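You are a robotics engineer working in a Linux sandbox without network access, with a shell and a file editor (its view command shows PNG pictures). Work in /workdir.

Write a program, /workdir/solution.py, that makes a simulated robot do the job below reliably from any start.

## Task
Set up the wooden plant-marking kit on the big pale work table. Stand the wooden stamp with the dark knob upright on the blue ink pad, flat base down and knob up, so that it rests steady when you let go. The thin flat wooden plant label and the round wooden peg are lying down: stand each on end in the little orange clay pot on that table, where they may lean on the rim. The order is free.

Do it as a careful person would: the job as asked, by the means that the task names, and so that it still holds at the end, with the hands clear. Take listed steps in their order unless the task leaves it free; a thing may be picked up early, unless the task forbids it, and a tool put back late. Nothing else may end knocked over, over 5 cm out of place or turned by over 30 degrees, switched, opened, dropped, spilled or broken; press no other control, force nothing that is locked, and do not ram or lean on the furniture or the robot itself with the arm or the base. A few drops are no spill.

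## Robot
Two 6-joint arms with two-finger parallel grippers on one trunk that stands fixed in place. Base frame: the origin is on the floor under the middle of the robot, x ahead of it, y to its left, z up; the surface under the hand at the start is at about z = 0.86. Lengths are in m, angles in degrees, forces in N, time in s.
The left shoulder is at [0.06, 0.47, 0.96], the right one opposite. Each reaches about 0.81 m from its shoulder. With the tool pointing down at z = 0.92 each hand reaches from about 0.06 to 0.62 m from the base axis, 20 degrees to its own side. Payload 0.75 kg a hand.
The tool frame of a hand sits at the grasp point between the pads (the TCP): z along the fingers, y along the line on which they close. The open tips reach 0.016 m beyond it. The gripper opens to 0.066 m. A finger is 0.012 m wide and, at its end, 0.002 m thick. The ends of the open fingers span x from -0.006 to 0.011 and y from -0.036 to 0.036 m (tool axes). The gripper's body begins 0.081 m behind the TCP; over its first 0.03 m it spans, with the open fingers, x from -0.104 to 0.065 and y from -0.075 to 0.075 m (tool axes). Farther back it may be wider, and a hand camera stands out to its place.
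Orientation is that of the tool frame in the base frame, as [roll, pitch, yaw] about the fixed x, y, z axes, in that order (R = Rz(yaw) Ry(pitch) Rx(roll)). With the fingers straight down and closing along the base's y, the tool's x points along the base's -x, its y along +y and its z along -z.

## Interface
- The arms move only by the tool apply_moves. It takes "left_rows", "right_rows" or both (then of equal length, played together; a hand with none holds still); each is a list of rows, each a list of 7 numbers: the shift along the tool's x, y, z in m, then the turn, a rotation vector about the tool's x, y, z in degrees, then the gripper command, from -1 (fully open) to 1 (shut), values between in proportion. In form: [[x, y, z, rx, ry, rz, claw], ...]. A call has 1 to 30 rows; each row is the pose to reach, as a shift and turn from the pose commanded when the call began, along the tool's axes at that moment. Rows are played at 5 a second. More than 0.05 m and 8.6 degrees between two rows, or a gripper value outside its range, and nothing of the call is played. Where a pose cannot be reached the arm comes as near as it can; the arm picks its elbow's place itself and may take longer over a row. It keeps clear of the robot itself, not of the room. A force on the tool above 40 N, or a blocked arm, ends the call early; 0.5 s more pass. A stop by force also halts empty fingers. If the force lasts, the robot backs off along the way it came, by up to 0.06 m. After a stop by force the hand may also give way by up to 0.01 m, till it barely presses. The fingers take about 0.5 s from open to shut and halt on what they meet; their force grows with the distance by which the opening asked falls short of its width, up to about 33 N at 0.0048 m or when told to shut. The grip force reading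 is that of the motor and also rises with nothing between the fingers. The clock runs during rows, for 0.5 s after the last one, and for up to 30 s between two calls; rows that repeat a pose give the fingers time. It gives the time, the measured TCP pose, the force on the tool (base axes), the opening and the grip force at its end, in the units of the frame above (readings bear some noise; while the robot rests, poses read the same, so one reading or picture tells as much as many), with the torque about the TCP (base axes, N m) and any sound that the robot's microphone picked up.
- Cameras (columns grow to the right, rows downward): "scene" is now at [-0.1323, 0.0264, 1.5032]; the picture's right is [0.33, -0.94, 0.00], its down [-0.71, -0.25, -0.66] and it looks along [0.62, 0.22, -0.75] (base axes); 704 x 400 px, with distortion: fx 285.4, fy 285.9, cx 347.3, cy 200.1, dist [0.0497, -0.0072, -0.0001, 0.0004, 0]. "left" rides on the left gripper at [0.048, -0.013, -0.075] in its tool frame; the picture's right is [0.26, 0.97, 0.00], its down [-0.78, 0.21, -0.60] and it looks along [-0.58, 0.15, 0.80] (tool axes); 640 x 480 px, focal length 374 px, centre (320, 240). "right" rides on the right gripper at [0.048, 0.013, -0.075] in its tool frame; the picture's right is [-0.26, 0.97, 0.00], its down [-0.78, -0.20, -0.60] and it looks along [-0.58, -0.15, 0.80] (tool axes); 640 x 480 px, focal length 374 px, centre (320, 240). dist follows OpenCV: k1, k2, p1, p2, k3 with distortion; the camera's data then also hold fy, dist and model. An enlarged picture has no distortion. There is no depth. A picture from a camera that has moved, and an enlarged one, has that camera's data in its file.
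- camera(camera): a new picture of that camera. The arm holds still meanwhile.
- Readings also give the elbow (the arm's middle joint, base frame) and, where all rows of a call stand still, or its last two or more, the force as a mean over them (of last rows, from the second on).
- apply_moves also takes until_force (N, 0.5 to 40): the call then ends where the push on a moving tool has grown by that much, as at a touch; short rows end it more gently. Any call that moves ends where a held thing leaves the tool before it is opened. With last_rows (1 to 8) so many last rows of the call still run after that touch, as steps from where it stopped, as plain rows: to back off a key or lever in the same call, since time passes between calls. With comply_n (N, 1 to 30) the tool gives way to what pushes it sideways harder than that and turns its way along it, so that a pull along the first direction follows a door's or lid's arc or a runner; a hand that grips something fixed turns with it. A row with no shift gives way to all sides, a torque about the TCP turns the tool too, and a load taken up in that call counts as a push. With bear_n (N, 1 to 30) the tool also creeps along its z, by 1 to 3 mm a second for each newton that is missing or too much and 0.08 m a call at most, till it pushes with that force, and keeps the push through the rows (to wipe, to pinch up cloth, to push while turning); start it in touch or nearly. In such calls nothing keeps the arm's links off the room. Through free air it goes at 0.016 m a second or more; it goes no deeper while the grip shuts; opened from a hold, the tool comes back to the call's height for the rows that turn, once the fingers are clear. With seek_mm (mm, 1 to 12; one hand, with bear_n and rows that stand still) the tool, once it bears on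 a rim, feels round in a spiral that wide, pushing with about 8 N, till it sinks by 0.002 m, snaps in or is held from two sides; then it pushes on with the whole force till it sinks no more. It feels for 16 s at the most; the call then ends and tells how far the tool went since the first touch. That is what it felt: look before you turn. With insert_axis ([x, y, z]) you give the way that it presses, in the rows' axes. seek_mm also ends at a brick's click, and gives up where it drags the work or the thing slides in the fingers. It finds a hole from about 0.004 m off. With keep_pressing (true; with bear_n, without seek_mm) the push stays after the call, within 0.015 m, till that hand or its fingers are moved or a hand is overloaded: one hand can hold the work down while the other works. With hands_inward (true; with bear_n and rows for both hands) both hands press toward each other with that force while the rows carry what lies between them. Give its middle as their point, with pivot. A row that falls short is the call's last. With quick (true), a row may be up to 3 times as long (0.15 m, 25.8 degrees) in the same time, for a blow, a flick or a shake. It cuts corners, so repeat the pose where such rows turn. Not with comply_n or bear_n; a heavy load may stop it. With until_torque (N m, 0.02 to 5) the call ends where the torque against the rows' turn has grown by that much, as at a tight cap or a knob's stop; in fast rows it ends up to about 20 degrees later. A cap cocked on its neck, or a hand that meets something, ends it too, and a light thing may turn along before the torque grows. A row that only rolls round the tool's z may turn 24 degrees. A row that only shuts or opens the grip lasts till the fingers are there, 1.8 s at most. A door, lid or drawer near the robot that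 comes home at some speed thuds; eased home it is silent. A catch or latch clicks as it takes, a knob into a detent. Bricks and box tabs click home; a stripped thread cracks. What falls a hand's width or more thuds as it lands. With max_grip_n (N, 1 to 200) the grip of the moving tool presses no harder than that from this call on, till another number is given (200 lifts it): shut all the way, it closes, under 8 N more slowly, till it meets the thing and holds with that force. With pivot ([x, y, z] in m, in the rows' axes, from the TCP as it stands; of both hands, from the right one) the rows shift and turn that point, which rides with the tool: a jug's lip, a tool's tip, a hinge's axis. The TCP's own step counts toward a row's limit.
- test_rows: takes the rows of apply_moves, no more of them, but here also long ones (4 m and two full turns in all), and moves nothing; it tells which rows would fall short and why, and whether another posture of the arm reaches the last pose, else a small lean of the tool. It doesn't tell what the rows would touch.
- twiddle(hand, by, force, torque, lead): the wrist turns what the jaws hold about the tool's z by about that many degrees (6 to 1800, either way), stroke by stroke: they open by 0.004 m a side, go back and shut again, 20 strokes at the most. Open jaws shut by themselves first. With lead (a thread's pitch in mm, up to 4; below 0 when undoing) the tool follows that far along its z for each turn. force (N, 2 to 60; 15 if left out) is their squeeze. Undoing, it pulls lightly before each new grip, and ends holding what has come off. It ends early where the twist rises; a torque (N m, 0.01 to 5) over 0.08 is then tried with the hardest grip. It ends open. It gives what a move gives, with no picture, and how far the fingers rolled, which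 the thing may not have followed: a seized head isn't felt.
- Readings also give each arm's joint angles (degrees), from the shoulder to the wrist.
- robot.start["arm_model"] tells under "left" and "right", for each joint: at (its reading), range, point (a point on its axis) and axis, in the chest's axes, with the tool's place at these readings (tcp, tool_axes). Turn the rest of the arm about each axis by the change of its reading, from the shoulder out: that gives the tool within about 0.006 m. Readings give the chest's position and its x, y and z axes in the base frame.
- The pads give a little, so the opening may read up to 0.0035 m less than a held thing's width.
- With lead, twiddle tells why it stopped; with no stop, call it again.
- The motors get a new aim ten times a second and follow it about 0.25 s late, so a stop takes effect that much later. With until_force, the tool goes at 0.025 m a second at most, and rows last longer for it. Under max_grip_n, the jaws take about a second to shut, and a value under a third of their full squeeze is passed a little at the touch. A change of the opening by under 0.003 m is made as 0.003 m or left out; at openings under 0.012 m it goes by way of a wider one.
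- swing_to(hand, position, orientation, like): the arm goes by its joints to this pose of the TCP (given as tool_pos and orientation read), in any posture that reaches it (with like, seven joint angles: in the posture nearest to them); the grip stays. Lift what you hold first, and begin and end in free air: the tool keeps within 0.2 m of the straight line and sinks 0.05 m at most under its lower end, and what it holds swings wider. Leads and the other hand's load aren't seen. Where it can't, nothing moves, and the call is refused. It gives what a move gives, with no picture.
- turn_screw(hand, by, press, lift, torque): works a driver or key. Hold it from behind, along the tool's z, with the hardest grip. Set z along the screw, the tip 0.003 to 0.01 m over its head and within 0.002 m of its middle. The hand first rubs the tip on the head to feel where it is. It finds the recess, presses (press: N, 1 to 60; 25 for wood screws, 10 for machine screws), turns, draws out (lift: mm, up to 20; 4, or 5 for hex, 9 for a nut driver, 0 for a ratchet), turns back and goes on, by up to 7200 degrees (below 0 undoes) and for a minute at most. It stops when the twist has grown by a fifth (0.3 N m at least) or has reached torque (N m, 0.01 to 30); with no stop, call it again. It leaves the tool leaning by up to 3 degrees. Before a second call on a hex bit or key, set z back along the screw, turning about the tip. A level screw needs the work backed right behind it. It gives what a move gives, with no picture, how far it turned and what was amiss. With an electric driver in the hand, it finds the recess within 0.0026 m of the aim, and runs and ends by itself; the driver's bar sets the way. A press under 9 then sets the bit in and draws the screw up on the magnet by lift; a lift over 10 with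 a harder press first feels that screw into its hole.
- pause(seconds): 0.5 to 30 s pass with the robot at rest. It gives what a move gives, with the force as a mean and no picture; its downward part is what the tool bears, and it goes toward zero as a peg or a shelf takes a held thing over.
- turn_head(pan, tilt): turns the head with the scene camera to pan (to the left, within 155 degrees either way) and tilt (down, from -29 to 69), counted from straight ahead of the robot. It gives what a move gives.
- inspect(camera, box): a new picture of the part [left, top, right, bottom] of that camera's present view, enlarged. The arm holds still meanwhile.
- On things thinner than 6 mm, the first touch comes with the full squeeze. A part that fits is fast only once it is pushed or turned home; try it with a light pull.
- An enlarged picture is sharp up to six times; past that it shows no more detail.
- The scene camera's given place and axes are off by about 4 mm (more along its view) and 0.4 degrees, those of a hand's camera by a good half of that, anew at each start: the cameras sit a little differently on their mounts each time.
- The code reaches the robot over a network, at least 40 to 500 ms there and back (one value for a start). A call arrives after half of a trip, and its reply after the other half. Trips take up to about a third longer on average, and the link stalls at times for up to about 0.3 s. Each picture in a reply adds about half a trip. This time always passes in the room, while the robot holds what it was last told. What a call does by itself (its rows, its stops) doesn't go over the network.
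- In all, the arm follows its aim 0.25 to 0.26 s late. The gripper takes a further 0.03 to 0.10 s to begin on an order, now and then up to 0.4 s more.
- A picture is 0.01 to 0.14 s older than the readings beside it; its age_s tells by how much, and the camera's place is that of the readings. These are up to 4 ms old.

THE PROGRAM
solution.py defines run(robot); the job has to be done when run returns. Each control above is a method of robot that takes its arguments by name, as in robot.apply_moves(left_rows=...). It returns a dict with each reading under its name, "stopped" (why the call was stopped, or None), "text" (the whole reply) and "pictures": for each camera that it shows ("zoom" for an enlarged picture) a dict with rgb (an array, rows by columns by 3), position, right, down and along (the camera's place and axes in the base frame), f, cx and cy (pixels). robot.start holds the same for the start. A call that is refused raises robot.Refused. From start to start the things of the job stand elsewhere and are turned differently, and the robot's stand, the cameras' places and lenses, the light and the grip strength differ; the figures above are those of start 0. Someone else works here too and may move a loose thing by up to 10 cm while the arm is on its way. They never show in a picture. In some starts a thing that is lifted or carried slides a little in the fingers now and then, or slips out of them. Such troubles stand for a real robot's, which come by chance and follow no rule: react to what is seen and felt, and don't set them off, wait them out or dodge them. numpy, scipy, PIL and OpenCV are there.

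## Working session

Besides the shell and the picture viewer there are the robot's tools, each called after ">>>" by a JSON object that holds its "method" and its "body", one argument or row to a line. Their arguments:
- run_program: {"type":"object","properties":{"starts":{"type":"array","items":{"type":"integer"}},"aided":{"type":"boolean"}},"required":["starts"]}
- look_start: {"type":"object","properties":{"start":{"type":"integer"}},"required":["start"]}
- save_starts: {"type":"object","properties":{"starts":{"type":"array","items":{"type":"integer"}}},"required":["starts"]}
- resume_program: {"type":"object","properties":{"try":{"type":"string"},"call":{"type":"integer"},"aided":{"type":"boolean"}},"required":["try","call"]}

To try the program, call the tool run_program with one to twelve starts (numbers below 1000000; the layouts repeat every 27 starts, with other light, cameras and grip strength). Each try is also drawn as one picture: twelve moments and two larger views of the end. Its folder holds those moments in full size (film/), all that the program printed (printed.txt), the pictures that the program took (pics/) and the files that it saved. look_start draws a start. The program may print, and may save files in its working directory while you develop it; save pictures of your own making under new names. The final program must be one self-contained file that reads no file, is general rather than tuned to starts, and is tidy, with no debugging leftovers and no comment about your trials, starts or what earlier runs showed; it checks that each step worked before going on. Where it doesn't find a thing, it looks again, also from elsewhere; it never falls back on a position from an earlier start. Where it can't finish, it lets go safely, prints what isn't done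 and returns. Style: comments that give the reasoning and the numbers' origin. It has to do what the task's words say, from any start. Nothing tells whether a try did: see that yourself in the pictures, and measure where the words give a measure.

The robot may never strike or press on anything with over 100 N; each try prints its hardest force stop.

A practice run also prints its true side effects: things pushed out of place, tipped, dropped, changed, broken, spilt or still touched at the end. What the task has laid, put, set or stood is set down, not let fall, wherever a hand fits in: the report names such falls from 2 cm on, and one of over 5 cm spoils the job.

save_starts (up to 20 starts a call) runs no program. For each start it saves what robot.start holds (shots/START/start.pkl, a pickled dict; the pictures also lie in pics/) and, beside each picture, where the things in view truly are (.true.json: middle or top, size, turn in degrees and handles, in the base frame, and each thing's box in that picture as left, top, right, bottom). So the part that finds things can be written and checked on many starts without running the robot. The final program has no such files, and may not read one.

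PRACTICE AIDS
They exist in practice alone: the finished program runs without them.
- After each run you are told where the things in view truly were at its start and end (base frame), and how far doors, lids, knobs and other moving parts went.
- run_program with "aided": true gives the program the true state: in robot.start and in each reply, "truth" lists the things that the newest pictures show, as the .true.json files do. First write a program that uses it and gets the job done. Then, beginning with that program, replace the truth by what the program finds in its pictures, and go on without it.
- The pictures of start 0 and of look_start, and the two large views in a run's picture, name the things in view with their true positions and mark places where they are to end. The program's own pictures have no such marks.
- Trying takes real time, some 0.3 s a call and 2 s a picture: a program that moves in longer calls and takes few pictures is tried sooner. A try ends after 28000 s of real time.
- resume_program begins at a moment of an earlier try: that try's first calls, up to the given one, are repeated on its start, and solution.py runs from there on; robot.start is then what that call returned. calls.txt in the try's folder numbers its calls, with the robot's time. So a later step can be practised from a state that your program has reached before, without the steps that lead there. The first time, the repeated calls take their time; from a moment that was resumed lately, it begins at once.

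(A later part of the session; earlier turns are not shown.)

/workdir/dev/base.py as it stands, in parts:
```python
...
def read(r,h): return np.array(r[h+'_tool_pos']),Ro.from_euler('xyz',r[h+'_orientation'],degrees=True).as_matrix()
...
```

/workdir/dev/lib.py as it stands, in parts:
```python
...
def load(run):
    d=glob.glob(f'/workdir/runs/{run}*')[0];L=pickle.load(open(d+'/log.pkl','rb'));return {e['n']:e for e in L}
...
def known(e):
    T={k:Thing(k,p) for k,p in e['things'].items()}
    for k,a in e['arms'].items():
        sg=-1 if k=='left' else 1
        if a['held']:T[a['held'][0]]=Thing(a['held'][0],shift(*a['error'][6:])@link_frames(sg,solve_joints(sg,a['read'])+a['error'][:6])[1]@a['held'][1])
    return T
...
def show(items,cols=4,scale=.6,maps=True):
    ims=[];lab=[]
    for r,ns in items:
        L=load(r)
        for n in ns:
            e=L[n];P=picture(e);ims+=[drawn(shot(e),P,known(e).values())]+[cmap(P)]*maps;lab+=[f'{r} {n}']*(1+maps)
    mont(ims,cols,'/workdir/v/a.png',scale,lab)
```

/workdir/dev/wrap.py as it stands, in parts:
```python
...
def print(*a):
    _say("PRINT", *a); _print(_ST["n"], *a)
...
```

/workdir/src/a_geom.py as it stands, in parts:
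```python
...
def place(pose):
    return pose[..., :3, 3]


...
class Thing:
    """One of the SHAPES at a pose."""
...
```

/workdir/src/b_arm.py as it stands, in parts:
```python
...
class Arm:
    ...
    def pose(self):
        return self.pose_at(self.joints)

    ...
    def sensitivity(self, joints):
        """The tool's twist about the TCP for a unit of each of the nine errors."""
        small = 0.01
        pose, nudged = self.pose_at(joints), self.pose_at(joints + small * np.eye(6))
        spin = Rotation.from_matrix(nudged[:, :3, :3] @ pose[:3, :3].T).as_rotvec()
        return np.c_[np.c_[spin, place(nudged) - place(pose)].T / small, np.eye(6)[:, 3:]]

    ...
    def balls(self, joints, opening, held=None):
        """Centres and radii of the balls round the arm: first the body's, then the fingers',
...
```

```bash
cd /workdir && python3 dev/nm.py 028; sed -n 1,135p runs/028_start1020/events.txt | cut -c1-190
```

```text
028_start81 
028_start102 207:pot4
028_start1015 50:peg23 51:peg71
028_start1020 46:peg21 47:peg74 237:pot49 237:label49 240:label3 257:pot-tilt28 257:pot20 258:pot-tilt28 259:pot-tilt28 260:pot-tilt30 261:pot-tilt29 262:pot-tilt80 262:pot38 263:pot-tilt80 264:pot-tilt80 265:pot-tilt80 266:pot-tilt80 267:pot-tilt80 268:pot-tilt80 269:pot-tilt80 270:pot-tilt80 271:pot-tilt80 272:pot-tilt80 273:pot-tilt80 274:pot-tilt80 275:pot-tilt80 276:pot-tilt80 277:pot-tilt80 278:pot-tilt80 279:pot-tilt80 280:pot-tilt80 281:pot-tilt80 282:pot-tilt80 283:pot-tilt80 284:pot-tilt80 285:pot-tilt80 286:pot-tilt80 287:pot-tilt80 288:pot-tilt80 289:pot-tilt80 290:pot-tilt80 291:pot-tilt80 292:pot-tilt80 293:pot-tilt80 294:pot-tilt80 295:pot-tilt80 296:pot-tilt80 297:pot-tilt80 298:pot-tilt80 299:pot-tilt80 300:pot-tilt80 301:pot-tilt80 302:pot-tilt80 303:pot-tilt80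 304:pot-tilt80 305:pot-tilt80 306:pot-tilt80 307:pot-tilt80 308:pot-tilt80 309:pot-tilt80 310:pot-tilt80 311:pot-tilt80 312:pot-tilt79 312:pot51 313:pot-tilt80 314:pot-tilt80 315:pot-tilt80 316:pot-tilt80 317:pot-tilt80 318:pot-tilt80 319:pot-tilt80 320:pot-tilt80 321:pot-tilt80 322:pot-tilt80 323:pot-tilt80 324:pot-tilt80 325:pot-tilt80 326:pot-tilt80 327:pot-tilt80 328:pot-tilt80 329:pot-tilt80 330:pot-tilt80 331:pot-tilt80 332:pot-tilt80 333:pot-tilt80 334:pot-tilt80 335:pot-tilt80 336:pot-tilt80 337:pot-tilt80 338:pot-tilt80 339:pot-tilt80 340:pot-tilt80 341:pot-tilt80 342:pot-tilt80 343:pot-tilt80 344:pot-tilt80 345:pot-tilt80 346:pot-tilt80 347:pot-tilt80 348:pot-tilt80 349:pot-tilt80 350:pot-tilt80 351:pot-tilt80 352:pot-tilt80 353:pot-tilt80 354:pot-tilt80 355:pot-tilt80 356:pot-tilt80 357:pot-tilt80 358:pot-tilt80 359:pot-tilt80 360:pot-tilt80 361:pot-tilt80 362:pot-tilt80 363:pot-tilt80 364:pot-tilt80 365:pot-tilt80 366:pot-tilt80 367:pot-tilt80 368:pot-tilt80 369:pot-tilt80 370:pot-tilt80 371:pot-tilt80 372:pot-tilt80 373:pot-tilt80 374:pot-tilt80 375:pot-tilt80 376:pot-tilt80 377:pot-tilt80 378:pot-tilt80 379:pot-tilt80 380:pot-tilt80 381:pot-tilt80 382:pot-tilt80 383:pot-tilt80 384:pot-tilt80 385:pot-tilt80 386:pot-tilt80 387:pot-tilt80 388:pot-tilt80 389:pot-tilt80 390:pot-tilt80 391:pot-tilt80 392:pot-tilt80 393:pot-tilt80 394:pot-tilt80 395:pot-tilt80 396:pot-tilt80 397:pot-tilt80 398:pot-tilt80 399:pot-tilt80 400:pot-tilt80 401:pot-tilt80 402:pot-tilt80 403:pot-tilt80 404:pot-tilt80 405:pot-tilt80 406:pot-tilt80 407:pot-tilt80 408:pot-tilt80 409:pot-tilt80 410:pot-tilt80 411:pot-tilt80 412:pot-tilt80 413:pot-tilt80 414:pot-tilt80 415:pot-tilt79 415:pot14 416:pot-tilt80 417:pot-tilt80 418:pot-tilt80 419:pot-tilt80 420:pot-tilt80 421:pot-tilt80 422:pot-tilt80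 423:pot-tilt80 424:pot-tilt80 425:pot-tilt80 426:pot-tilt80 427:pot-tilt80 428:pot-tilt80 429:pot-tilt80 430:pot-tilt80 431:pot-tilt80 432:pot-tilt80 433:pot-tilt80 434:pot-tilt80 435:pot-tilt80 436:pot-tilt80 437:pot-tilt80 438:pot-tilt80 439:pot-tilt80 440:pot-tilt80 441:pot-tilt80 442:pot-tilt80 443:pot-tilt80 444:pot-tilt80 445:pot-tilt80 446:pot-tilt80 447:pot-tilt80 448:pot-tilt80 449:pot-tilt80 450:pot-tilt80 451:pot-tilt80 452:pot-tilt80 453:pot-tilt80 454:pot-tilt80 455:pot-tilt80 456:pot-tilt80 457:pot-tilt80 458:pot-tilt80 459:pot-tilt80 460:pot-tilt80 461:pot-tilt80 462:pot-tilt80 463:pot-tilt80 464:pot-tilt80 465:pot-tilt80 466:pot-tilt80 467:pot-tilt80 468:pot-tilt80 469:pot-tilt80 470:pot-tilt80 471:pot-tilt80 472:pot-tilt80 473:pot-tilt80 474:pot-tilt80 475:pot-tilt80 476:pot-tilt80 477:pot-tilt80 478:pot-tilt80 479:pot-tilt80 480:pot-tilt80 481:pot-tilt80 482:pot-tilt80 483:pot-tilt80 484:pot-tilt80 485:pot-tilt80 486:pot-tilt80 487:pot-tilt80 488:pot-tilt80 489:pot-tilt80 490:pot-tilt80 491:pot-tilt80 492:pot-tilt80 493:pot-tilt80 494:pot-tilt80 495:pot-tilt80 496:pot-tilt80 497:pot-tilt80 498:pot-tilt80 499:pot-tilt80 500:pot-tilt80 501:pot-tilt80 502:pot-tilt80 503:pot-tilt80 504:pot-tilt80 505:pot-tilt80 506:pot-tilt80 507:pot-tilt80 508:pot-tilt80 509:pot-tilt80 510:pot-tilt80 511:pot-tilt80 512:pot-tilt80 513:pot-tilt80 514:pot-tilt80 515:pot-tilt80 516:pot-tilt80 517:pot-tilt80 518:pot-tilt80 519:pot-tilt80 520:pot-tilt80 521:pot-tilt80 522:pot-tilt80 523:pot-tilt80 524:pot-tilt80 525:pot-tilt80 526:pot-tilt80 527:pot-tilt80 528:pot-tilt80 529:pot-tilt80 530:pot-tilt80 531:pot-tilt80 532:pot-tilt80 533:pot-tilt80 534:pot-tilt80 535:pot-tilt80 536:pot-tilt80 537:pot-tilt80 538:pot-tilt80 539:pot-tilt80 540:pot-tilt80 541:pot-tilt80 542:pot-tilt80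 543:pot-tilt80 579:pot-tilt80 580:pot-tilt80 581:pot-tilt80 582:pot-tilt80 583:pot-tilt80 584:pot-tilt80 585:pot-tilt80 586:pot-tilt80 587:pot-tilt80 588:pot-tilt80 589:pot-tilt80 590:pot-tilt80 591:pot-tilt80 592:pot-tilt80 593:pot-tilt80 594:pot-tilt80 595:pot-tilt80 596:pot-tilt80 597:pot-tilt80 598:pot-tilt80 599:pot-tilt80 600:pot-tilt80 601:pot-tilt80 602:pot-tilt80 603:pot-tilt80 604:pot-tilt80 605:pot-tilt80 606:pot-tilt80 607:pot-tilt80 608:pot-tilt80 609:pot-tilt80 610:pot-tilt80 611:pot-tilt80 612:pot-tilt80 613:pot-tilt80 614:pot-tilt80 615:pot-tilt80 616:pot-tilt80 617:pot-tilt80 618:pot-tilt80 619:pot-tilt80 620:pot-tilt80 621:pot-tilt80 622:pot-tilt80 623:pot-tilt80 624:pot-tilt80 625:pot-tilt80 626:pot-tilt80 627:pot-tilt80 628:pot-tilt80 629:pot-tilt80 630:pot-tilt80 631:pot-tilt80 632:pot-tilt80 633:pot-tilt80 634:pot-tilt80 635:pot-tilt80 636:pot-tilt80 637:pot-tilt80 638:pot-tilt80 639:pot-tilt80 640:pot-tilt80 641:pot-tilt80 642:pot-tilt80 643:pot-tilt80 644:pot-tilt80 645:pot-tilt80 646:pot-tilt80 647:pot-tilt80 648:pot-tilt80 649:pot-tilt80 650:pot-tilt80 651:pot-tilt80 652:pot-tilt80 653:pot-tilt80 654:pot-tilt80 655:pot-tilt80 656:pot-tilt80 657:pot-tilt80 658:pot-tilt80 659:pot-tilt80 660:pot-tilt80 661:pot-tilt80 662:pot-tilt80 663:pot-tilt80 664:pot-tilt80 665:pot-tilt80 666:pot-tilt80 667:pot-tilt80 668:pot-tilt80 669:pot-tilt80 670:pot-tilt80 671:pot-tilt80 672:pot-tilt80 673:pot-tilt80 674:pot-tilt80 675:pot-tilt80 676:pot-tilt80 677:pot-tilt80 678:pot-tilt80 679:pot-tilt80 680:pot-tilt80 681:pot-tilt80 682:pot-tilt80 683:pot-tilt80 684:pot-tilt80 685:pot-tilt80 686:pot-tilt80 687:pot-tilt80 688:pot-tilt80 689:pot-tilt80 690:pot-tilt80 691:pot-tilt80 692:pot-tilt80 693:pot-tilt80 694:pot-tilt80 695:pot-tilt80 696:pot-tilt80 697:pot-tilt80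 698:pot-tilt80 699:pot-tilt80 700:pot-tilt80 701:pot-tilt80 702:pot-tilt80 703:pot-tilt80 704:pot-tilt80 705:pot-tilt80 706:pot-tilt80 707:pot-tilt80 708:pot-tilt80 709:pot-tilt80 710:pot-tilt80 711:pot-tilt80 712:pot-tilt80 713:pot-tilt80 714:pot-tilt80 715:pot-tilt80 716:pot-tilt80 717:pot-tilt80 718:pot-tilt80 719:pot-tilt80 720:pot-tilt80 721:pot-tilt80 722:pot-tilt80 723:pot-tilt80 724:pot-tilt80 725:pot-tilt80 726:pot-tilt80 727:pot-tilt80 728:pot-tilt80 729:pot-tilt80 730:pot-tilt80 731:pot-tilt80 732:pot-tilt80 733:pot-tilt80 734:pot-tilt80 735:pot-tilt80 736:pot-tilt80 737:pot-tilt80 738:pot-tilt80 739:pot-tilt80 740:pot-tilt80 741:pot-tilt80 742:pot-tilt80 743:pot-tilt80 744:pot-tilt80 745:pot-tilt80 746:pot-tilt80 747:pot-tilt80 748:pot-tilt80 749:pot-tilt80 750:pot-tilt80 751:pot-tilt80 752:pot-tilt80 753:pot-tilt80 754:pot-tilt80 755:pot-tilt80 756:pot-tilt80 757:pot-tilt80 758:pot-tilt80 759:pot-tilt80 760:pot-tilt80 761:pot-tilt80 762:pot-tilt80 763:pot-tilt80 764:pot-tilt80 765:pot-tilt80 766:pot-tilt80 767:pot-tilt80 768:pot-tilt80 769:pot-tilt80 770:pot-tilt80 771:pot-tilt80 772:pot-tilt80 773:pot-tilt80 774:pot-tilt80 775:pot-tilt80 776:pot-tilt80 777:pot-tilt80 778:pot-tilt80 779:pot-tilt80 780:pot-tilt80 781:pot-tilt80 782:pot-tilt80 783:pot-tilt80 784:pot-tilt80 785:pot-tilt80 786:pot-tilt80 787:pot-tilt80 788:pot-tilt80 789:pot-tilt80 790:pot-tilt80 791:pot-tilt80 792:pot-tilt80 793:pot-tilt80 794:pot-tilt80 795:pot-tilt80 796:pot-tilt80 797:pot-tilt80 798:pot-tilt80 799:pot-tilt80 800:pot-tilt80 801:pot-tilt80 802:pot-tilt80 803:pot-tilt80 804:pot-tilt80 805:pot-tilt80 806:pot-tilt80 807:pot-tilt80 808:pot-tilt80 809:pot-tilt80 810:pot-tilt80 811:pot-tilt80 812:pot-tilt80 813:pot-tilt80 814:pot-tilt80 815:pot-tilt80 816:pot-tilt80 817:pot-tilt80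 818:pot-tilt80 819:pot-tilt80 820:pot-tilt80 821:pot-tilt80 822:pot-tilt80 823:pot-tilt80 824:pot-tilt80 825:pot-tilt80 826:pot-tilt80 827:pot-tilt80 828:pot-tilt80 829:pot-tilt80 830:pot-tilt80 831:pot-tilt80 832:pot-tilt80 833:pot-tilt80 834:pot-tilt80 835:pot-tilt80 836:pot-tilt80 837:pot-tilt80 838:pot-tilt80 839:pot-tilt80 840:pot-tilt80 841:pot-tilt80 842:pot-tilt80 843:pot-tilt80 844:pot-tilt80 845:pot-tilt80 846:pot-tilt80 847:pot-tilt80 848:pot-tilt80 849:pot-tilt80 850:pot-tilt80 851:pot-tilt80 852:pot-tilt80 853:pot-tilt80 854:pot-tilt80 855:pot-tilt80 856:pot-tilt80 857:pot-tilt80 858:pot-tilt80 859:pot-tilt80 860:pot-tilt80 861:pot-tilt80 862:pot-tilt80 863:pot-tilt80
028_start1022 
028_start1023 
028_start1024 49:peg55
028_start1025 88:pot3 109:label58
028_start1026 
028_start1027 
028_start1028 50:peg67
028_start1042 
  1   2.6 travel left [-23. -26.  95.   0. 110. -23.] miss [-1.1  0.2 -0.3  0.5  0.  -1.1] open 0.0659
  2   4.0 travel right [-23. -26.  95.   0. 110. -23.] miss [-0.1 -0.3 -0.2 -0.1  0.4 -0.4] open 0.0659
  8   5.3 find_bounds front 0.208 back 0.635 [(array([605.5,  51.7, 965. ]), np.float64(0.017)), (array([603.9, 451.7, 925. ]), np.float64(0.017))]
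  9   5.3 find pad [546.3 344.7 867.5] lean 0
 10   5.3 find pot [619.9 128.8 894. ] lean 0
 11   5.3 find stamp [385.8 312.5 896. ] lean 0
 12   5.3 find peg [ 376.2 -152.7  867. ] lean 90
 13   5.3 find label [481.8 127.3 862. ] lean 90
 13   5.3 plan_transfer left stamp cost 0.2 tilt 20 
 13   5.3 plan_transfer right stamp cost inf tilt 0 DETOUR
 14  15.1 travel left [ 50. -37. 129. -19.  64.  81.] miss [ 0.3 -0.7  0.2 -0.9  0.3  0.6] open 0.0659
 15  15.1 look left stamp ['label', 'pad', 'pot', 'stamp'] [  0.6 -16.2   1.8] mm [-3.2 -0.3  0.1] deg
 15  15.1 confirm [0. 0. 0.]
 16  18.8 travel left [ 34.   9.  99. -17.  84. 127.] miss [ 1.1 -0.1 -0.2 -0.1 -0.1 -0.5] open 0.0659
 17  20.0 grip 0.066 -> 0.0659 0.0 N
 18  20.0 look left stamp ['stamp'] [-3.3 -1.6  7.3] mm [ 0.2 -0.1  0.3] deg
 18  20.0 confirm [0. 0. 0.]
 19  21.4 settle [385.8 313.8 939.7] miss [ 0.  -0.9 -0.2] mm [-0.5 -0.3  0. ] deg
 20  21.4 look left stamp ['stamp'] [-0.6  1.9 -2.4] mm [-0.1 -0.4 -0.1] deg
 20  21.4 confirm [0. 0. 0.]
 21  22.6 settle [385.8 313.8 919.7] miss [0.9 0.7 0.2] mm [ 0.   0.3 -0. ] deg
 22  24.0 grip 0.000 -> 0.0226 32.9 N
 23  25.8 plan_goal cost 0.4 tilt 20
 24  27.6 travel left [ 22.  28.  69. -20.  83.  91.] miss [ 0.   0.3 -0.2  0.3 -0.  -0.1] open 0.0226
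 25  27.6 look left pad ['pad'] [1.9 0.5 0.6] mm [-0.1 -0.3  0. ] deg
 26  27.6 in_place True pad
 26  27.6 see_hold True tool frame foot [-3.1  1.8  1.4] mm [-0.1 -3.9  1.4] deg, middle [-0.8  1.5  0.7]
 28  30.0 settle [543.2 333.4 972.8] miss [-0.3 -1.1  0.6] mm [-0.5 -0.1  0. ] deg
 29  31.2 settle [547.8 342.6 944.7] miss [-1.6 -0.8 -0.3] mm [-0.1  0.3 -0.3] deg
 30  31.2 see_hold True tool frame foot [ 1.1  1.7 -0.5] mm [-0.3  0.6 -0.1] deg, middle [ 0.8  1.5 -0.4]
 30  31.2 in_place True pad
 35  35.8 lower True [-1.4  0.3  2.3] mm [-0.1 -0.2 -0. ] deg F [-13.1, 5.7, -0.4] steps [-3.6 -3.6  0.  -0.1  0. ]
 36  37.1 grip 0.046 -> 0.0456 0.0 N
 38  43.2 travel left [-25. -25.  95.   0. 110. -25.] miss [-0.9 -1.1  0.3  0.8 -0.7 -0.6] open 0.0456
 39  44.6 grip 0.066 -> 0.0655 0.0 N
 41  44.6 find pad [546.3 344.7 867.5] lean 0
 41  44.6 find pot [619.9 128.8 894. ] lean 0
 42  44.6 find stamp [541.6 342.8 911. ] lean 0
 42  44.6 find peg [ 376.2 -152.7  867. ] lean 90
 42  44.6 find label [481.8 127.3 862. ] lean 90
 42  44.6 plan_transfer left label cost 2.5 tilt 28 
 42  44.6 plan_transfer right label cost 9.3 tilt 35 DETOUR
 42  44.6 plan_transfer left peg cost 6.5 tilt 28 
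 42  44.6 plan_transfer right peg cost 8.0 tilt 10 DETOUR
 44  58.0 travel left [58. 37. 53. 11. 67. -3.] miss [ 0.3  0.4 -0.1 -1.4  0.3  0.7] open 0.0655
 45  58.0 look left peg ['peg'] [ 1.5 -0.7 -7. ] mm [0.8 0.2 0.1] deg
 45  58.0 confirm [ 0. -0. -0.]
 46  59.6 travel left [ 60.  45.  51.   6.  57. -14.] miss [-0.2 -0.2  0.2 -1.1 -0.3  1. ] open 0.0655
 47  61.0 grip 0.040 -> 0.0398 0.0 N
 48  61.0 look left peg [] [0. 0. 0.] mm [0. 0. 0.] deg
 49  61.0 in_place False peg
 49  61.0 PRINT Trying again: the peg is not where it was.
 51  69.8 travel left [-26. -25.  95.   0. 110. -26.] miss [-0.  -0.4 -0.   1.6  0.2 -1.2] open 0.0398
 52  71.2 grip 0.066 -> 0.0655 0.1 N
 54  71.2 find pad [546.3 344.7 867.5] lean 0
 54  71.2 find pot [619.9 128.8 894. ] lean 0
 55  71.2 find stamp [541.6 343.4 911. ] lean 0
 56  71.2 find peg [ 422.8 -236.3  867. ] lean 90
 56  71.2 find label [481.8 127.3 862. ] lean 90
 56  71.2 plan_transfer left label cost 2.5 tilt 28 
 56  71.2 plan_transfer right label cost 9.3 tilt 35 DETOUR
 56  71.2 plan_transfer left peg cost inf tilt 10 DETOUR
 56  71.2 plan_transfer right peg cost 8.0 tilt 10 DETOUR
 58  83.0 travel right [ 61. -17. 137. -53.  49.  20.] miss [-0.4 -0.   0.3 -0.1  0.1  0.2] open 0.0659
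 59  83.0 look right peg ['label', 'pad', 'peg', 'pot', 'stamp'] [ 7.4 -4.2  8.6] mm [-1.  -2.   1.5] deg
 59  83.0 confirm [-0.  0.  0.]
 61  90.7 travel right [ 35.  19.  92. -10.  72. 110.] miss [ 0.3  0.3 -0.3 -0.4 -0.3 -0.1] open 0.0659
 62  92.0 grip 0.040 -> 0.0402 0.1 N
 63  92.0 look right peg ['peg'] [ 7.7  2.3 -4.2] mm [ 0.5 -0.4 -0.5] deg
 63  92.0 confirm [ 0. -0. -0.]
 65  94.0 settle [ 431.3 -261.7  897.1] miss [-0.6  0.1 -1.2] mm [ 0.2  0.1 -0.3] deg
 66  94.0 look right peg ['peg'] [-0.1  0.6  0.2] mm [ 0. -0.  0.] deg
 66  94.0 confirm [ 0. -0. -0.]
 70  97.4 settle [ 433.4 -260.2  891.1] miss [ 0.2 -0.4 -0.8] mm [-0.2  0.2 -0.4] deg
 77 103.0 lower True [1.7 0.6 1.4] mm [ 0.1 -0.3 -0.1] deg F [-10.4, -7.0, 1.9] steps [-0.1 -4.5 -1.5 -4.2 -1.6  0.   0.1]
 78 104.4 grip 0.000 -> 0.0109 33.3 N
 79 106.2 free_spot peg [328.   -0.  867.4] lean 90
 80 119.8 travel right [ 62.  41.  55. -10.  81.  75.] miss [ 0.1  0.6 -0.7 -0.1  0.8  0.4] open 0.0109
 82 121.9 settle [355.9  -3.8 891.8] miss [ 0.4  0.7 -2.7] mm [-0.  -0.1  0.2] deg
 88 126.8 lower True [ 1.9 -0.1  1.4] mm [ 0.1 -0.  -0.4] deg F [-8.9, -19.7, 1.3] steps [-3.3 -2.6 -2.5 -1.4  0.   0. ]
 89 128.1 grip 0.030 -> 0.0293 0.1 N
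 93 138.7 travel right [-22. -28.  97.   0. 111. -22.] miss [-0.2 -1.6 -0.5  0.6 -0.5  0.2] open 0.0296
 94 140.1 grip 0.066 -> 0.0659 0.1 N
 96 140.1 find pad [546.3 344.7 867.5] lean 0
 96 140.1 find pot [619.9 128.8 894. ] lean 0
 97 140.1 find stamp [541.5 343.4 911. ] lean 0
 98 140.1 find peg [322.9  -1.5 867. ] lean 90
 98 140.1 find label [481.8 127.3 862. ] lean 90
 98 140.1 plan_transfer left label cost 2.5 tilt 28 
 98 140.1 plan_transfer right label cost 9.3 tilt 35 DETOUR
 98 140.1 plan_transfer left peg cost 5.9 tilt 28 
 98 140.1 plan_transfer right peg cost 12.2 tilt 10 DETOUR
101 157.3 travel left [  87.   12.   95.  -47.   64. -129.] miss [ 0.1  0.1 -0.  -0.8  0.3  1. ] open 0.0655
102 157.3 look left peg ['label', 'peg'] [-2.7  2.8 -6. ] mm [ 0.6  0.6 -0.3] deg
102 157.3 confirm [ 0. -0. -0.]
103 159.9 travel left [  74.   23.   90.  -30.   56. -105.] miss [ 1.  -0.1 -0.3 -0.3  0.3 -0.5] open 0.0655
104 161.3 grip 0.040 -> 0.0398 0.0 N
105 161.3 look left peg ['peg'] [-0.1 -0.7  0.9] mm [-0.   0.1  0. ] deg
105 161.3 confirm [ 0. -0. -0.]
108 164.3 settle [277.8   8.6 895.3] miss [-1.2  1.2 -1.8] mm [0.4 0.2 0.3] deg
109 164.3 look left peg ['peg'] [0.  0.2 0.4] mm [-0.  0. -0.] deg
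109 164.3 confirm [ 0. -0. -0.]
110 165.3 settle [278.4   6.4 889.3] miss [-0.3 -0.6  1.2] mm [ 0.2 -0.1 -0.2] deg
117 170.9 lower True [0.3 0.9 0.6] mm [ 0.2 -0.1 -0.5] deg F [-3.6, 13.6, 2.4] steps [-4.8 -2.1 -3.2 -3.6 -1.1  0.   0.2]
118 172.3 grip 0.000 -> 0.0109 32.5 N
119 174.1 plan_goal cost 5.7 tilt 67
121 184.1 travel left [ 41.  25.  81. -73.  39. 104.] miss [ 0.1 -0.1 -0.5  0.8 -0.4 -0.4] open 0.0109
122 184.1 look left pot [] [0. 0. 0.] mm [0. 0. 0.] deg
123 184.1 in_place True pot
123 184.1 see_hold False
125 191.6 travel left [ 11. -15. 126.  75.  59. -84.] miss [-0.2 -1.   0.4  0.6  0.1 -0.6] open 0.0109
127 191.6 find pot [619.9 128.8 894. ] lean 0
128 191.6 see_hold True tool frame foot [-7.6  5.8 -5.7] mm [ 0.  -0.7 -0.1] deg, middle [-7.3  5.9 -6.3]
128 191.6 look_from_aside 
128 191.6 plan_goal cost 4.4 tilt 72
129 195.2 travel left [ 20.  25.  86.  89.  32. -98.] miss [-0.4 -0.6  1.   0.8 -0.1 -0.4] open 0.0109
130 195.2 look left pot [] [0. 0. 0.] mm [0. 0. 0.] deg
131 195.2 in_place True pot
131 195.2 see_hold True tool frame foot [0.2 0.9 0.6] mm [-0.2  0.2  0.5] deg, middle [0.1 0.4 0.8]
133 197.4 STOPPED stopped in row 1 (left hand): the force on the tool passed its limit at 40 N (the readings are from after the stop); the commanded pose is now the measured one
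133 197.4 PRINT Trying again: the left arm was stopped (stopped in row 1 (left hand): the force on the tool passed its limit at 40 N (the readings are from after the stop); the commanded pos
133 197.4 free_spot peg [298.  320.  867.4] lean 90
135 213.3 travel left [ 35.  16. 101.  -3.  91.  -7.] miss [ 0.7 -0.2 -0.3  0.2 -0.   0.4] open 0.0109
136 214.6 settle [324.8 287.5 888.1] miss [ 1.5 -0.8  0.9] mm [ 0.3 -0.3 -0.3] deg
142 219.5 lower True [0.2 1.  2.2] mm [ 0.3 -0.5 -0.4] deg F [-5.7, 4.7, 3.9] steps [-3.8 -4.4 -3.7 -1.   0.   0.2]
143 221.0 grip 0.030 -> 0.0296 0.2 N
146 227.8 travel left [-26. -25.  95.   0. 110. -26.] miss [-2.5 -0.5  0.9  1.4  0.1 -1.9] open 0.0296
147 230.1 grip 0.066 -> 0.0659 0.0 N
149 230.1 find pad [546.3 344.7 867.5] lean 0
149 230.1 find pot [619.9 128.8 894. ] lean 0
150 230.1 find stamp [541.5 343.4 911. ] lean 0
151 230.1 find peg [289.8 322.9 867. ] lean 90
151 230.1 find label [481.8 127.3 862. ] lean 90
151 230.1 plan_transfer left label cost 2.5 tilt 28 
151 230.1 plan_transfer right label cost 9.3 tilt 35 DETOUR
```

View /workdir/runs/028_start1020/film.png

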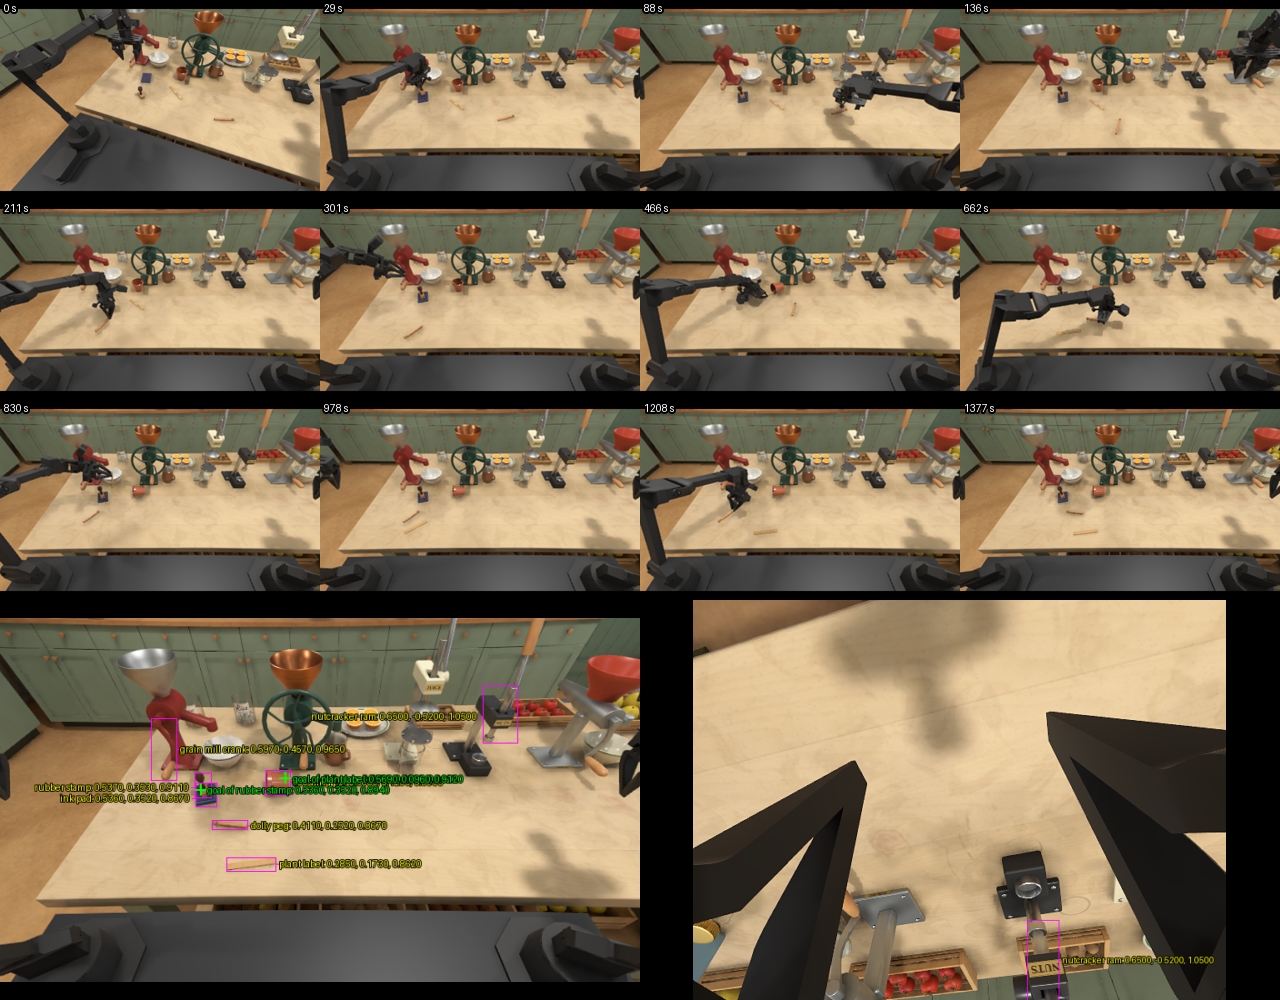

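```bash
cd /workdir && sed -i 's/if k in(.pot.,.pad.) and t\[.tilt.\]>2:/if k in("pot","pad") and t["tilt"]>2 and sum("tilt" in o for o in out)<3:/' dev/nm.py; sed -n 136,260p runs/028_start1020/events.txt | grep -v -e "find pad" -e "find stamp" -e confirm -e "grip " -e "plan_transfer right" | cut -c1-170 | head -90
```

```text
153 241.3 travel left [ 48.  37.  47. -20.  97. -70.] miss [-0.3  0.5 -0.8 -0.1 -0.1  1. ] open 0.0659
154 241.3 look left label ['label', 'pot'] [ 2.8  1.7 -2.7] mm [-0.4 -0.1  0.1] deg
155 243.3 travel left [ 54.  44.  52. -27.  90. -75.] miss [-0.1  0.4 -2.  -0.   0.6 -0.2] open 0.0659
157 244.7 look left label ['label'] [-0.   0.8 -0.6] mm [-0.2  0.  -0.1] deg
159 247.0 settle [445.7  85.9 895.3] miss [-1.6  0.7  0.5] mm [ 0.3  0.1 -0.2] deg
160 247.0 look left label ['label'] [ 0.4 -0.5 -0.3] mm [ 0.1 -0.1 -0.1] deg
164 250.6 settle [446.9  84.3 889.3] miss [-0.3  1.6  1.9] mm [0.1 0.1 0.5] deg
175 259.4 lower True [ 0.1  1.6 -2.5] mm [0.3 0.2 0.7] deg F [-2.9, 4.0, 3.8] steps [ 1.5 -0.3 -4.7 -2.7 -1.1 -6.4 -0.2 -2.5 -1.8  0.   0. ]
177 262.6 plan_goal cost 3.3 tilt 72
179 270.7 travel left [ 44.  24.  82. -80.  36.  86.] miss [ 0.2 -0.5  0.4  0.5  0.1 -0.6] open 0.0168
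180 270.7 look left pot [] [0. 0. 0.] mm [0. 0. 0.] deg
181 270.7 in_place True pot
181 270.7 see_hold False
183 280.0 travel left [  -1.    5.  103.   74.   77. -111.] miss [-0.5 -1.1  1.1  0.8 -0.7  0. ] open 0.0168
185 280.0 find pot [619.9 128.8 894. ] lean 0
186 280.0 see_hold True tool frame foot [-6.5  3.   3.8] mm [-0.5 -5.3  0.5] deg, middle [-3.7  2.3 -1. ]
186 280.0 look_from_aside 
186 280.0 plan_goal cost 2.5 tilt 72
187 283.2 travel left [  21.   20.   90.   89.   29. -103.] miss [-0.1 -0.4  1.5 -0.7 -0.7  1. ] open 0.0168
188 283.2 look left pot [] [0. 0. 0.] mm [0. 0. 0.] deg
189 283.2 in_place True pot
189 283.2 see_hold True tool frame foot [-4.2  3.3  3.3] mm [-0.5 -0.3  0.3] deg, middle [-4.   2.7  3. ]
191 285.4 settle [ 583.9  154.8 1054.9] miss [ 0.1 -0.3 -0.2] mm [-0.2  0.3  0.3] deg
194 289.0 settle [581.1 156.9 979.9] miss [ 0.3  1.4 -0.1] mm [ 0.4  0.  -0.2] deg
195 289.0 see_hold True tool frame foot [ 1.1 -1.3  1. ] mm [0.6 0.5 0.4] deg, middle [ 0.8 -1.3  1.4]
195 289.0 in_place True pot
199 292.5 lower True [0.4 1.8 8.9] mm [-0.  -0.   0.2] deg F [-4.1, 1.7, -4.9] steps [ 1.6  0.   0.7 -3.4]
203 305.3 travel left [-25. -25.  95.   0. 110. -25.] miss [-1.8 -1.   0.8  1.1  0.6 -1.8] open 0.0339
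206 307.1 find pot [619.9 128.8 894. ] lean 0
208 307.1 find peg [289.9 323.  867. ] lean 90
208 307.1 find None
209 307.1 search_pot label [601.9 141.5 921.1] lean 26 c0.19 s0.66
209 307.1 find None
212 317.9 look left None ['pad', 'pot', 'stamp'] [-2.2  3.5  4.7] mm [-0.5 -1.  -0.2] deg
212 317.9 search_pot label [598.3 132.7 920.9] lean 26 c0.58 s0.94
214 324.2 travel left [-24. -25.  94.   0. 110. -24.] miss [-1.   0.1  0.5  1.3 -0.4 -1. ] open 0.0659
214 324.2 plan_transfer left peg cost 13.3 tilt 35 
215 327.1 travel left [  7. -21. 112.  14.  95. -20.] miss [-0.3 -0.4 -0.2 -0.6 -0.4  0. ] open 0.0659
216 327.1 look left peg ['pad', 'peg', 'pot', 'stamp'] [ 1.4 -4.   2.5] mm [-0.2  0.7 -0. ] deg
217 329.9 travel left [36. 20. 97. -5. 97. -8.] miss [ 0.3 -0.2  0.2 -0.1  0.4  0.1] open 0.0659
219 331.3 look left peg ['peg'] [-2.4 -1.4 -2.5] mm [ 0.  -0.3 -1. ] deg
222 334.4 settle [323.4 289.6 894.5] miss [-0.3 -0.  -2.5] mm [ 0.5 -0.2  0.7] deg
223 334.4 look left peg ['peg'] [ 0.4 -0.4  0.5] mm [ 0.1 -0.  -0.2] deg
225 336.1 settle [326.4 287.5 888.6] miss [-0.4  0.4 -0.7] mm [-0.3 -0.1  0. ] deg
234 343.3 lower True [-0.9  1.5  0.4] mm [-0.3 -0.   0. ] deg F [-2.6, 1.0, 1.4] steps [-0.1 -0.5 -2.  -4.2 -2.5 -3.6  0.  -0.1  0.2]
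236 346.5 plan_goal cost 12.4 tilt 50
237 351.2 travel left [32. 30. 64. -3. 37. -9.] miss [ 0.5 -0.1 -0.  -0.3  1.4 -0.2] open 0.0109
238 351.2 look left pot [] [0. 0. 0.] mm [0. 0. 0.] deg
239 351.2 in_place False pot
239 351.2 see_hold True tool frame foot [ 5.6  4.1 -8.6] mm [-0.4  4.9  0.6] deg, middle [ 3.2  3.5 -5. ]
241 357.5 travel left [   5.   23.   69.   48.   96. -111.] miss [-0.3  0.6  0.5  0.  -0.2 -0.1] open 0.0109
244 357.5 find pot [639.   81.6 894. ] lean 0
245 357.5 search_pot label [629.5  59.6 923.5] lean 20 c0.48 s0.67
246 357.5 see_hold True tool frame foot [ 2.7 -3.4 -3.9] mm [-0.2 -0.1  0.6] deg, middle [ 2.7 -3.9 -3.9]
246 357.5 look_from_aside 
246 357.5 plan_goal cost 16.3 tilt 74
247 362.6 travel left [  25.   31.   76.   87.   27. -102.] miss [ 0.8 -1.1  0.  -1.8  0.6  0.4] open 0.0105
248 362.6 look left pot [] [0. 0. 0.] mm [0. 0. 0.] deg
249 362.6 in_place True pot
249 362.6 see_hold True tool frame foot [  5.9   6.8 -30.5] mm [-0.5 24.2  1.7] deg, middle [ -0.6   5.3 -10.6]
249 362.6 plan_goal cost 15.4 tilt 98
250 365.0 travel left [  24.   37.   84.  135.   50. -148.] miss [ 1.1  0.8 -0.4 -0.6 -0.2  2.6] open 0.0113
251 365.0 look left pot [] [0. 0. 0.] mm [0. 0. 0.] deg
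252 365.0 in_place True pot
252 365.0 see_hold True tool frame foot [-6.7  9.4 -3. ] mm [-0.2  3.2  0.8] deg, middle [-6.9  8.7 -0.2]
256 368.7 settle [ 605.5   89.1 1029.8] miss [-1.7 -1.9 -0.8] mm [-0.3  0.2 -0.3] deg
261 374.8 PRINT Trying again: the left arm was stopped (short).
261 374.8 free_spot peg [418.   -0.  867.4] lean 90
263 393.9 travel left [  54.   42.   52.   -2.   84. -137.] miss [-1.4  4.1  0.4  0.5 -0.5  0.4] open 0.0109
267 397.9 settle [391.3  17.6 891.8] miss [ 10.9  10.3 -13.7] mm [1.5 0.2 0.9] deg
270 400.3 lower True [11.1  6.9 -0.7] mm [ 0.4 -0.5  1. ] deg F [-9.2, 20.5, 8.8] steps [-1.3  0.3  0. ]
275 414.3 travel left [-25. -24.  95.   0. 109. -25.] miss [-0.9 -1.6  0.5  0.1  0.1  0.2] open 0.0296
279 416.5 find None
281 416.5 find peg [441.7  23.6 867. ] lean 90
281 416.5 find None
281 416.5 find None
284 428.6 look left None ['peg'] [ 2.5  3.7 -0.1] mm [-0.2  0.7  1.3] deg
286 436.4 travel left [-26. -25.  96.   0. 109. -26.] miss [ 0.1 -0.6 -0.3 -0.1  0.1  0.1] open 0.0659
287 436.4 find label [584.  166.4 862. ] lean 90
289 442.3 look left None ['pad', 'pot', 'stamp'] [0.1 0.8 3.3] mm [-1.1 -0.8  0.2] deg
289 442.3 search_pot label [578.2 154.1 925.4] lean 13 c0.01 s0.73
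291 446.2 look left None ['pot'] [1.  0.5 0.5] mm [-0.  -0.   0.1] deg
291 446.2 search_pot label [579.2 125.  925.4] lean 13 c0.08 s0.78
293 450.1 look left None ['pad', 'pot', 'stamp'] [-2.7 -2.4 -1.6] mm [-0.   0.2 -0.1] deg
294 452.9 travel left [-26. -24.  94.   0. 110. -26.] miss [ 0.2 -0.4  0.2 -0.4 -0.2  0. ] open 0.0659
294 452.9 plan_transfer left label cost 2.6 tilt 35 
296 460.4 travel left [ 24.  13.  85.  15.  50. 130.] miss [ 0.1 -0.  -0.2 -0.2  0.2  0.4] open 0.0659
297 460.4 look left label ['label', 'pad', 'peg', 'pot', 'stamp'] [ 2.6  0.6 -2.2] mm [ 0.4 -0.7 -0.4] deg
298 462.0 travel left [ 21.  24.  90.  27.  38. 133.] miss [-0.6  0.1 -0.2 -0.3  0.2  0.1] open 0.0659
300 463.4 look left label ['label'] [ 2.1  1.5 -0.4] mm [-0.3  0.2  0.3] deg
```

```bash
cd /workdir && cat > /tmp/t2.py <<'E'
exec(open('dev/lib.py').read())
L=load('028_start1020')
for n in range(119,136):
    e=L[n];r=e['rep'];T={t['name']:t for t in r.get('truth') or []}
    print(n,e['name'],r.get('left_tool_pos'),r.get('left_wrist_force'),[(k[:6],T[k]['centre'],T[k].get('foot_top_z'),T[k].get('turned',T[k].get('yaw'))) for k in('dolly peg',) if k in T], [T[k] for k in T if 'coffee mill crank' in k][:n==133])
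    if 'things' in e:K=known(e);print('     believed peg',K['peg'].middle*1000,'pot',K['pot'].middle*1000)
show([('028_start1020',[123,128,131])],3,.7,False)
E
python3 /tmp/t2.py
```

```text
119 apply_moves [0.2821, 0.0252, 0.91] [-0.1, 1.6, -10.9] [('dolly ', [0.318, 0.009, 0.9], [0.892, 0.908], -13.0)] []
120 apply_moves [0.4627, 0.0736, 1.0058] [0.2, -0.3, -7.8] [('dolly ', [0.476, 0.103, 0.98], [0.948, 1.012], 66.0)] []
121 apply_moves [0.6055, 0.1656, 1.0548] [-15.2, 9.8, 0.7] [('dolly ', [0.61, 0.152, 1.007], [0.956, 1.058], -67.0)] []
122 camera None None [('dolly ', [0.61, 0.152, 1.007], [0.956, 1.058], -67.0)] []
     believed peg [ 614.44  137.97 1005.36] pot [619.92 128.81 894.  ]
123 inspect None None [('dolly ', [0.61, 0.152, 1.007], [0.956, 1.058], -67.0)] []
     believed peg [ 614.44  137.97 1005.36] pot [619.92 128.81 894.  ]
124 apply_moves [0.3868, 0.251, 1.0215] [15.9, -6.4, -0.2] [('dolly ', [0.367, 0.252, 0.983], [0.935, 1.031], 169.0)] []
125 apply_moves [0.3541, 0.2381, 1.0866] [14.8, -4.7, 1.4] [('dolly ', [0.351, 0.229, 1.045], [0.994, 1.096], -136.0)] []
126 inspect None None [('dolly ', [0.351, 0.229, 1.046], [0.995, 1.097], -135.0)] []
     believed peg [ 351.72  214.26 1040.2 ] pot [619.92 128.81 894.  ]
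127 inspect None None [('dolly ', [0.351, 0.229, 1.046], [0.995, 1.097], -135.0)] []
     believed peg [ 351.72  214.26 1040.2 ] pot [619.92 128.81 894.  ]
128 inspect None None [('dolly ', [0.351, 0.229, 1.046], [0.995, 1.097], -135.0)] []
     believed peg [ 351.72  214.26 1040.2 ] pot [619.92 128.81 894.  ]
129 apply_moves [0.6004, 0.152, 1.0408] [-16.6, 6.5, 0.1] [('dolly ', [0.611, 0.151, 0.997], [0.946, 1.048], -62.0)] []
130 camera None None [('dolly ', [0.611, 0.151, 0.997], [0.946, 1.048], -62.0)] []
     believed peg [ 615.28  142.26 1002.81] pot [619.92 128.81 894.  ]
131 inspect None None [('dolly ', [0.611, 0.151, 0.997], [0.946, 1.048], -62.0)] []
     believed peg [ 615.28  142.26 1002.81] pot [619.92 128.81 894.  ]
132 apply_moves [0.6015, 0.1519, 1.0397] [-30.7, 18.4, 1.0] [('dolly ', [0.612, 0.152, 0.996], [0.945, 1.047], -55.0)] []
133 apply_moves [0.6019, 0.1522, 1.0368] [2.0, -1.0, 0.5] [('dolly ', [0.613, 0.152, 0.993], [0.942, 1.044], -55.0)] [{'name': 'coffee mill crank', 'centre': [0.619, 0.06, 1.051], 'handles': [[0.573, 0.057, 0.965]], 'moves': 'turns', 'axis': [1.0, 0.0, 0.0], 'pivot': [0.635, 0.06, 1.06], 'now': -1.8, 'shut_open': [0.0, 360.0]}]
134 apply_moves [0.3315, 0.2517, 0.9391] [0.0, 0.7, 4.0] [('dolly ', [0.298, 0.275, 0.916], [0.891, 0.941], 135.0)] []
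135 apply_moves [0.3232, 0.3003, 0.9257] [2.1, -0.8, 4.9] [('dolly ', [0.284, 0.328, 0.913], [0.905, 0.921], 137.0)] []
```

View /workdir/v/a.png

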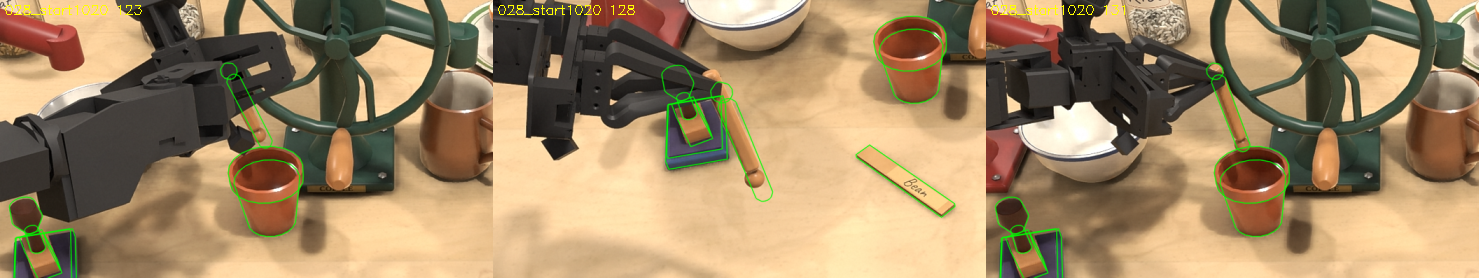

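```bash
cd /workdir && cat > /tmp/t3.py <<'E'
exec(open('dev/lib.py').read())
L=load('028_start1020')
class A(Arm):
    def __init__(s,side,a):s.side=side;s.sign=-1 if side=='left' else 1;s.error=a['error'];s.doubt=a['doubt'];s.read_pose=a['read'];s.held=a['held'] and Thing(*a['held'])
for n in (123,131,189,195,239,249,252):
    e=L[n];a=A('left',e['arms']['left']);c,r=a.balls(a.joints,.011,a.held)
    o=np.argsort(-(c[:,0]+r))[:3]
    print(n,'pose',place(a.pose)*1000,'z',a.pose[:3,2],'y',a.pose[:3,1],'x',a.pose[:3,0]);print('   far balls',[(int(k),((c[k]+[r[k],0,0])*1000).round().tolist()) for k in o])
    S=a.sensitivity(a.joints);print('   sd',np.sqrt(np.diag(S@a.doubt@S.T))[3:]*1000, 'err',a.error[:6],a.error[6:]*1000)
    T={t['name']:t for t in e['rep']['truth']};K=known(e);k=a.held.kind;nm={'peg':'dolly peg','label':'plant label'}[k]
    print('   rel err',(np.array(T[nm]['centre'])-T['seedling pot']['centre']-K[k].middle+K['pot'].middle)*1000,T[nm]['yaw'],T[nm]['tilt'],'bel axis',K[k].pose[:3,2],K[k].lean)
for n in (236,237,238,239):print(n,[(t['name'],t['centre'],t.get('yaw'),t.get('tilt')) for t in L[n]['rep'].get('truth') or [] if t['name'] in('seedling pot','plant label','dolly peg')])
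print(known(L[216])['label'].middle,known(L[216])['label'].pose[:3,2])
show([('028_start1020',[195,209,212,239,249,252])],3,.7,False)
E
python3 /tmp/t3.py
```

```text
123 pose [ 601.35  149.47 1049.82] z [ 0.92 -0.01 -0.39] y [-0.11  0.95 -0.28] x [-0.37 -0.3  -0.88]
   far balls [(33, [626.0, 126.0, 963.0]), (34, [625.0, 129.0, 974.0]), (35, [624.0, 132.0, 984.0])]
   sd [3.45 4.59 4.12] err [-0.23 -0.73  1.43  1.46 -2.79  0.83] [ -0.68 -11.64   0.45]
   rel err [5.48 5.85 1.64] -67.0 94 bel axis [-0.1   0.27  0.96] 16.693251777527237
131 pose [ 604.48  149.84 1039.1 ] z [ 0.57 -0.76 -0.31] y [ 0.79  0.61 -0.05] x [-0.23  0.21 -0.95]
   far balls [(33, [625.0, 134.0, 960.0]), (34, [625.0, 136.0, 970.0]), (35, [624.0, 138.0, 981.0])]
   sd [5.25 6.27 5.95] err [-0.23 -0.73  1.43  1.46 -2.79  0.83] [ -0.68 -11.64   0.45]
   rel err [ 5.65  0.56 -5.81] -62.0 101 bel axis [-0.07  0.18  0.98] 11.141980293876768
189 pose [ 586.7   158.   1049.53] z [ 0.6  -0.73 -0.33] y [0.79 0.62 0.05] x [-0.17  0.29 -0.94]
   far balls [(43, [623.0, 140.0, 948.0]), (44, [621.0, 142.0, 960.0]), (45, [618.0, 143.0, 972.0])]
   sd [5.02 5.91 5.79] err [-0.34 -0.71  1.36  1.7  -3.06  0.77] [ 1.61 -8.87 -1.14]
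   rel err [ 6.69 -2.72 -0.5 ] -142.0 103 bel axis [-0.2   0.15  0.97] 14.50062236158455
195 pose [581.42 158.35 979.81] z [ 0.59 -0.75 -0.3 ] y [0.79 0.6  0.08] x [-0.12  0.28 -0.95]
   far balls [(43, [627.0, 137.0, 883.0]), (44, [623.0, 139.0, 895.0]), (45, [620.0, 141.0, 907.0])]
   sd [5.19 6.06 6.09] err [-0.34 -0.71  1.36  1.7  -3.06  0.77] [ 1.61 -8.87 -1.14]
   rel err [ 2.94 -1.5  -2.75] -143.0 105 bel axis [-0.24  0.16  0.96] 17.066235292439437
239 pose [ 606.37  113.08 1045.07] z [ 0.65 -0.38 -0.66] y [0.62 0.77 0.17] x [-0.45  0.52 -0.73]
   far balls [(17, [622.0, 116.0, 1038.0]), (18, [620.0, 121.0, 1048.0]), (33, [620.0, 127.0, 958.0])]
   sd [2.5  2.84 3.15] err [-0.28 -0.49  1.39  1.07 -4.09 -0.14] [ -3.54 -11.37   2.74]
   rel err [-17.74  53.    -0.67] 107.0 77 bel axis [-0.01 -0.21  0.98] 11.981475826794082
249 pose [ 607.53   86.52 1054.82] z [ 0.55 -0.79 -0.28] y [0.83 0.54 0.14] x [-0.04  0.31 -0.95]
   far balls [(33, [637.0, 75.0, 970.0]), (34, [634.0, 76.0, 981.0]), (35, [631.0, 78.0, 991.0])]
   sd [4.16 4.47 4.75] err [-0.28 -0.49  1.39  1.07 -4.09 -0.14] [ -3.54 -11.37   2.74]
   rel err [-1.4   9.44  6.67] 95.0 77 bel axis [-0.27  0.12  0.96] 16.87898042560602
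252 pose [ 604.29   85.04 1028.64] z [ 0.53 -0.84  0.12] y [0.84 0.54 0.05] x [ 0.1  -0.08 -0.99]
   far balls [(33, [635.0, 69.0, 951.0]), (34, [632.0, 70.0, 961.0]), (9, [631.0, 189.0, 1017.0])]
   sd [4.42 4.62 5.57] err [-0.28 -0.49  1.39  1.07 -4.09 -0.14] [ -3.54 -11.37   2.74]
   rel err [-0.66  3.04  5.75] -73.0 95 bel axis [-0.2   0.14  0.97] 14.138673187656076
236 [('dolly peg', [0.289, 0.331, 0.914], 136.0, 1), ('seedling pot', [0.61, 0.137, 0.894], -81.0, 0), ('plant label', [0.601, 0.153, 0.915], -149.0, 126)]
237 [('dolly peg', [0.604, 0.135, 1.0], 107.0, 77), ('seedling pot', [0.629, 0.092, 0.894], -85.0, 0), ('plant label', [0.622, 0.109, 0.914], -156.0, 126)]
238 [('dolly peg', [0.604, 0.134, 1.0], 107.0, 77), ('seedling pot', [0.629, 0.091, 0.894], -85.0, 0), ('plant label', [0.622, 0.108, 0.915], -156.0, 126)]
239 [('dolly peg', [0.604, 0.133, 1.0], 107.0, 77), ('seedling pot', [0.629, 0.091, 0.894], -85.0, 0), ('plant label', [0.622, 0.107, 0.915], -156.0, 125)]
[0.6  0.13 0.92] [-0.43  0.1   0.9 ]
```

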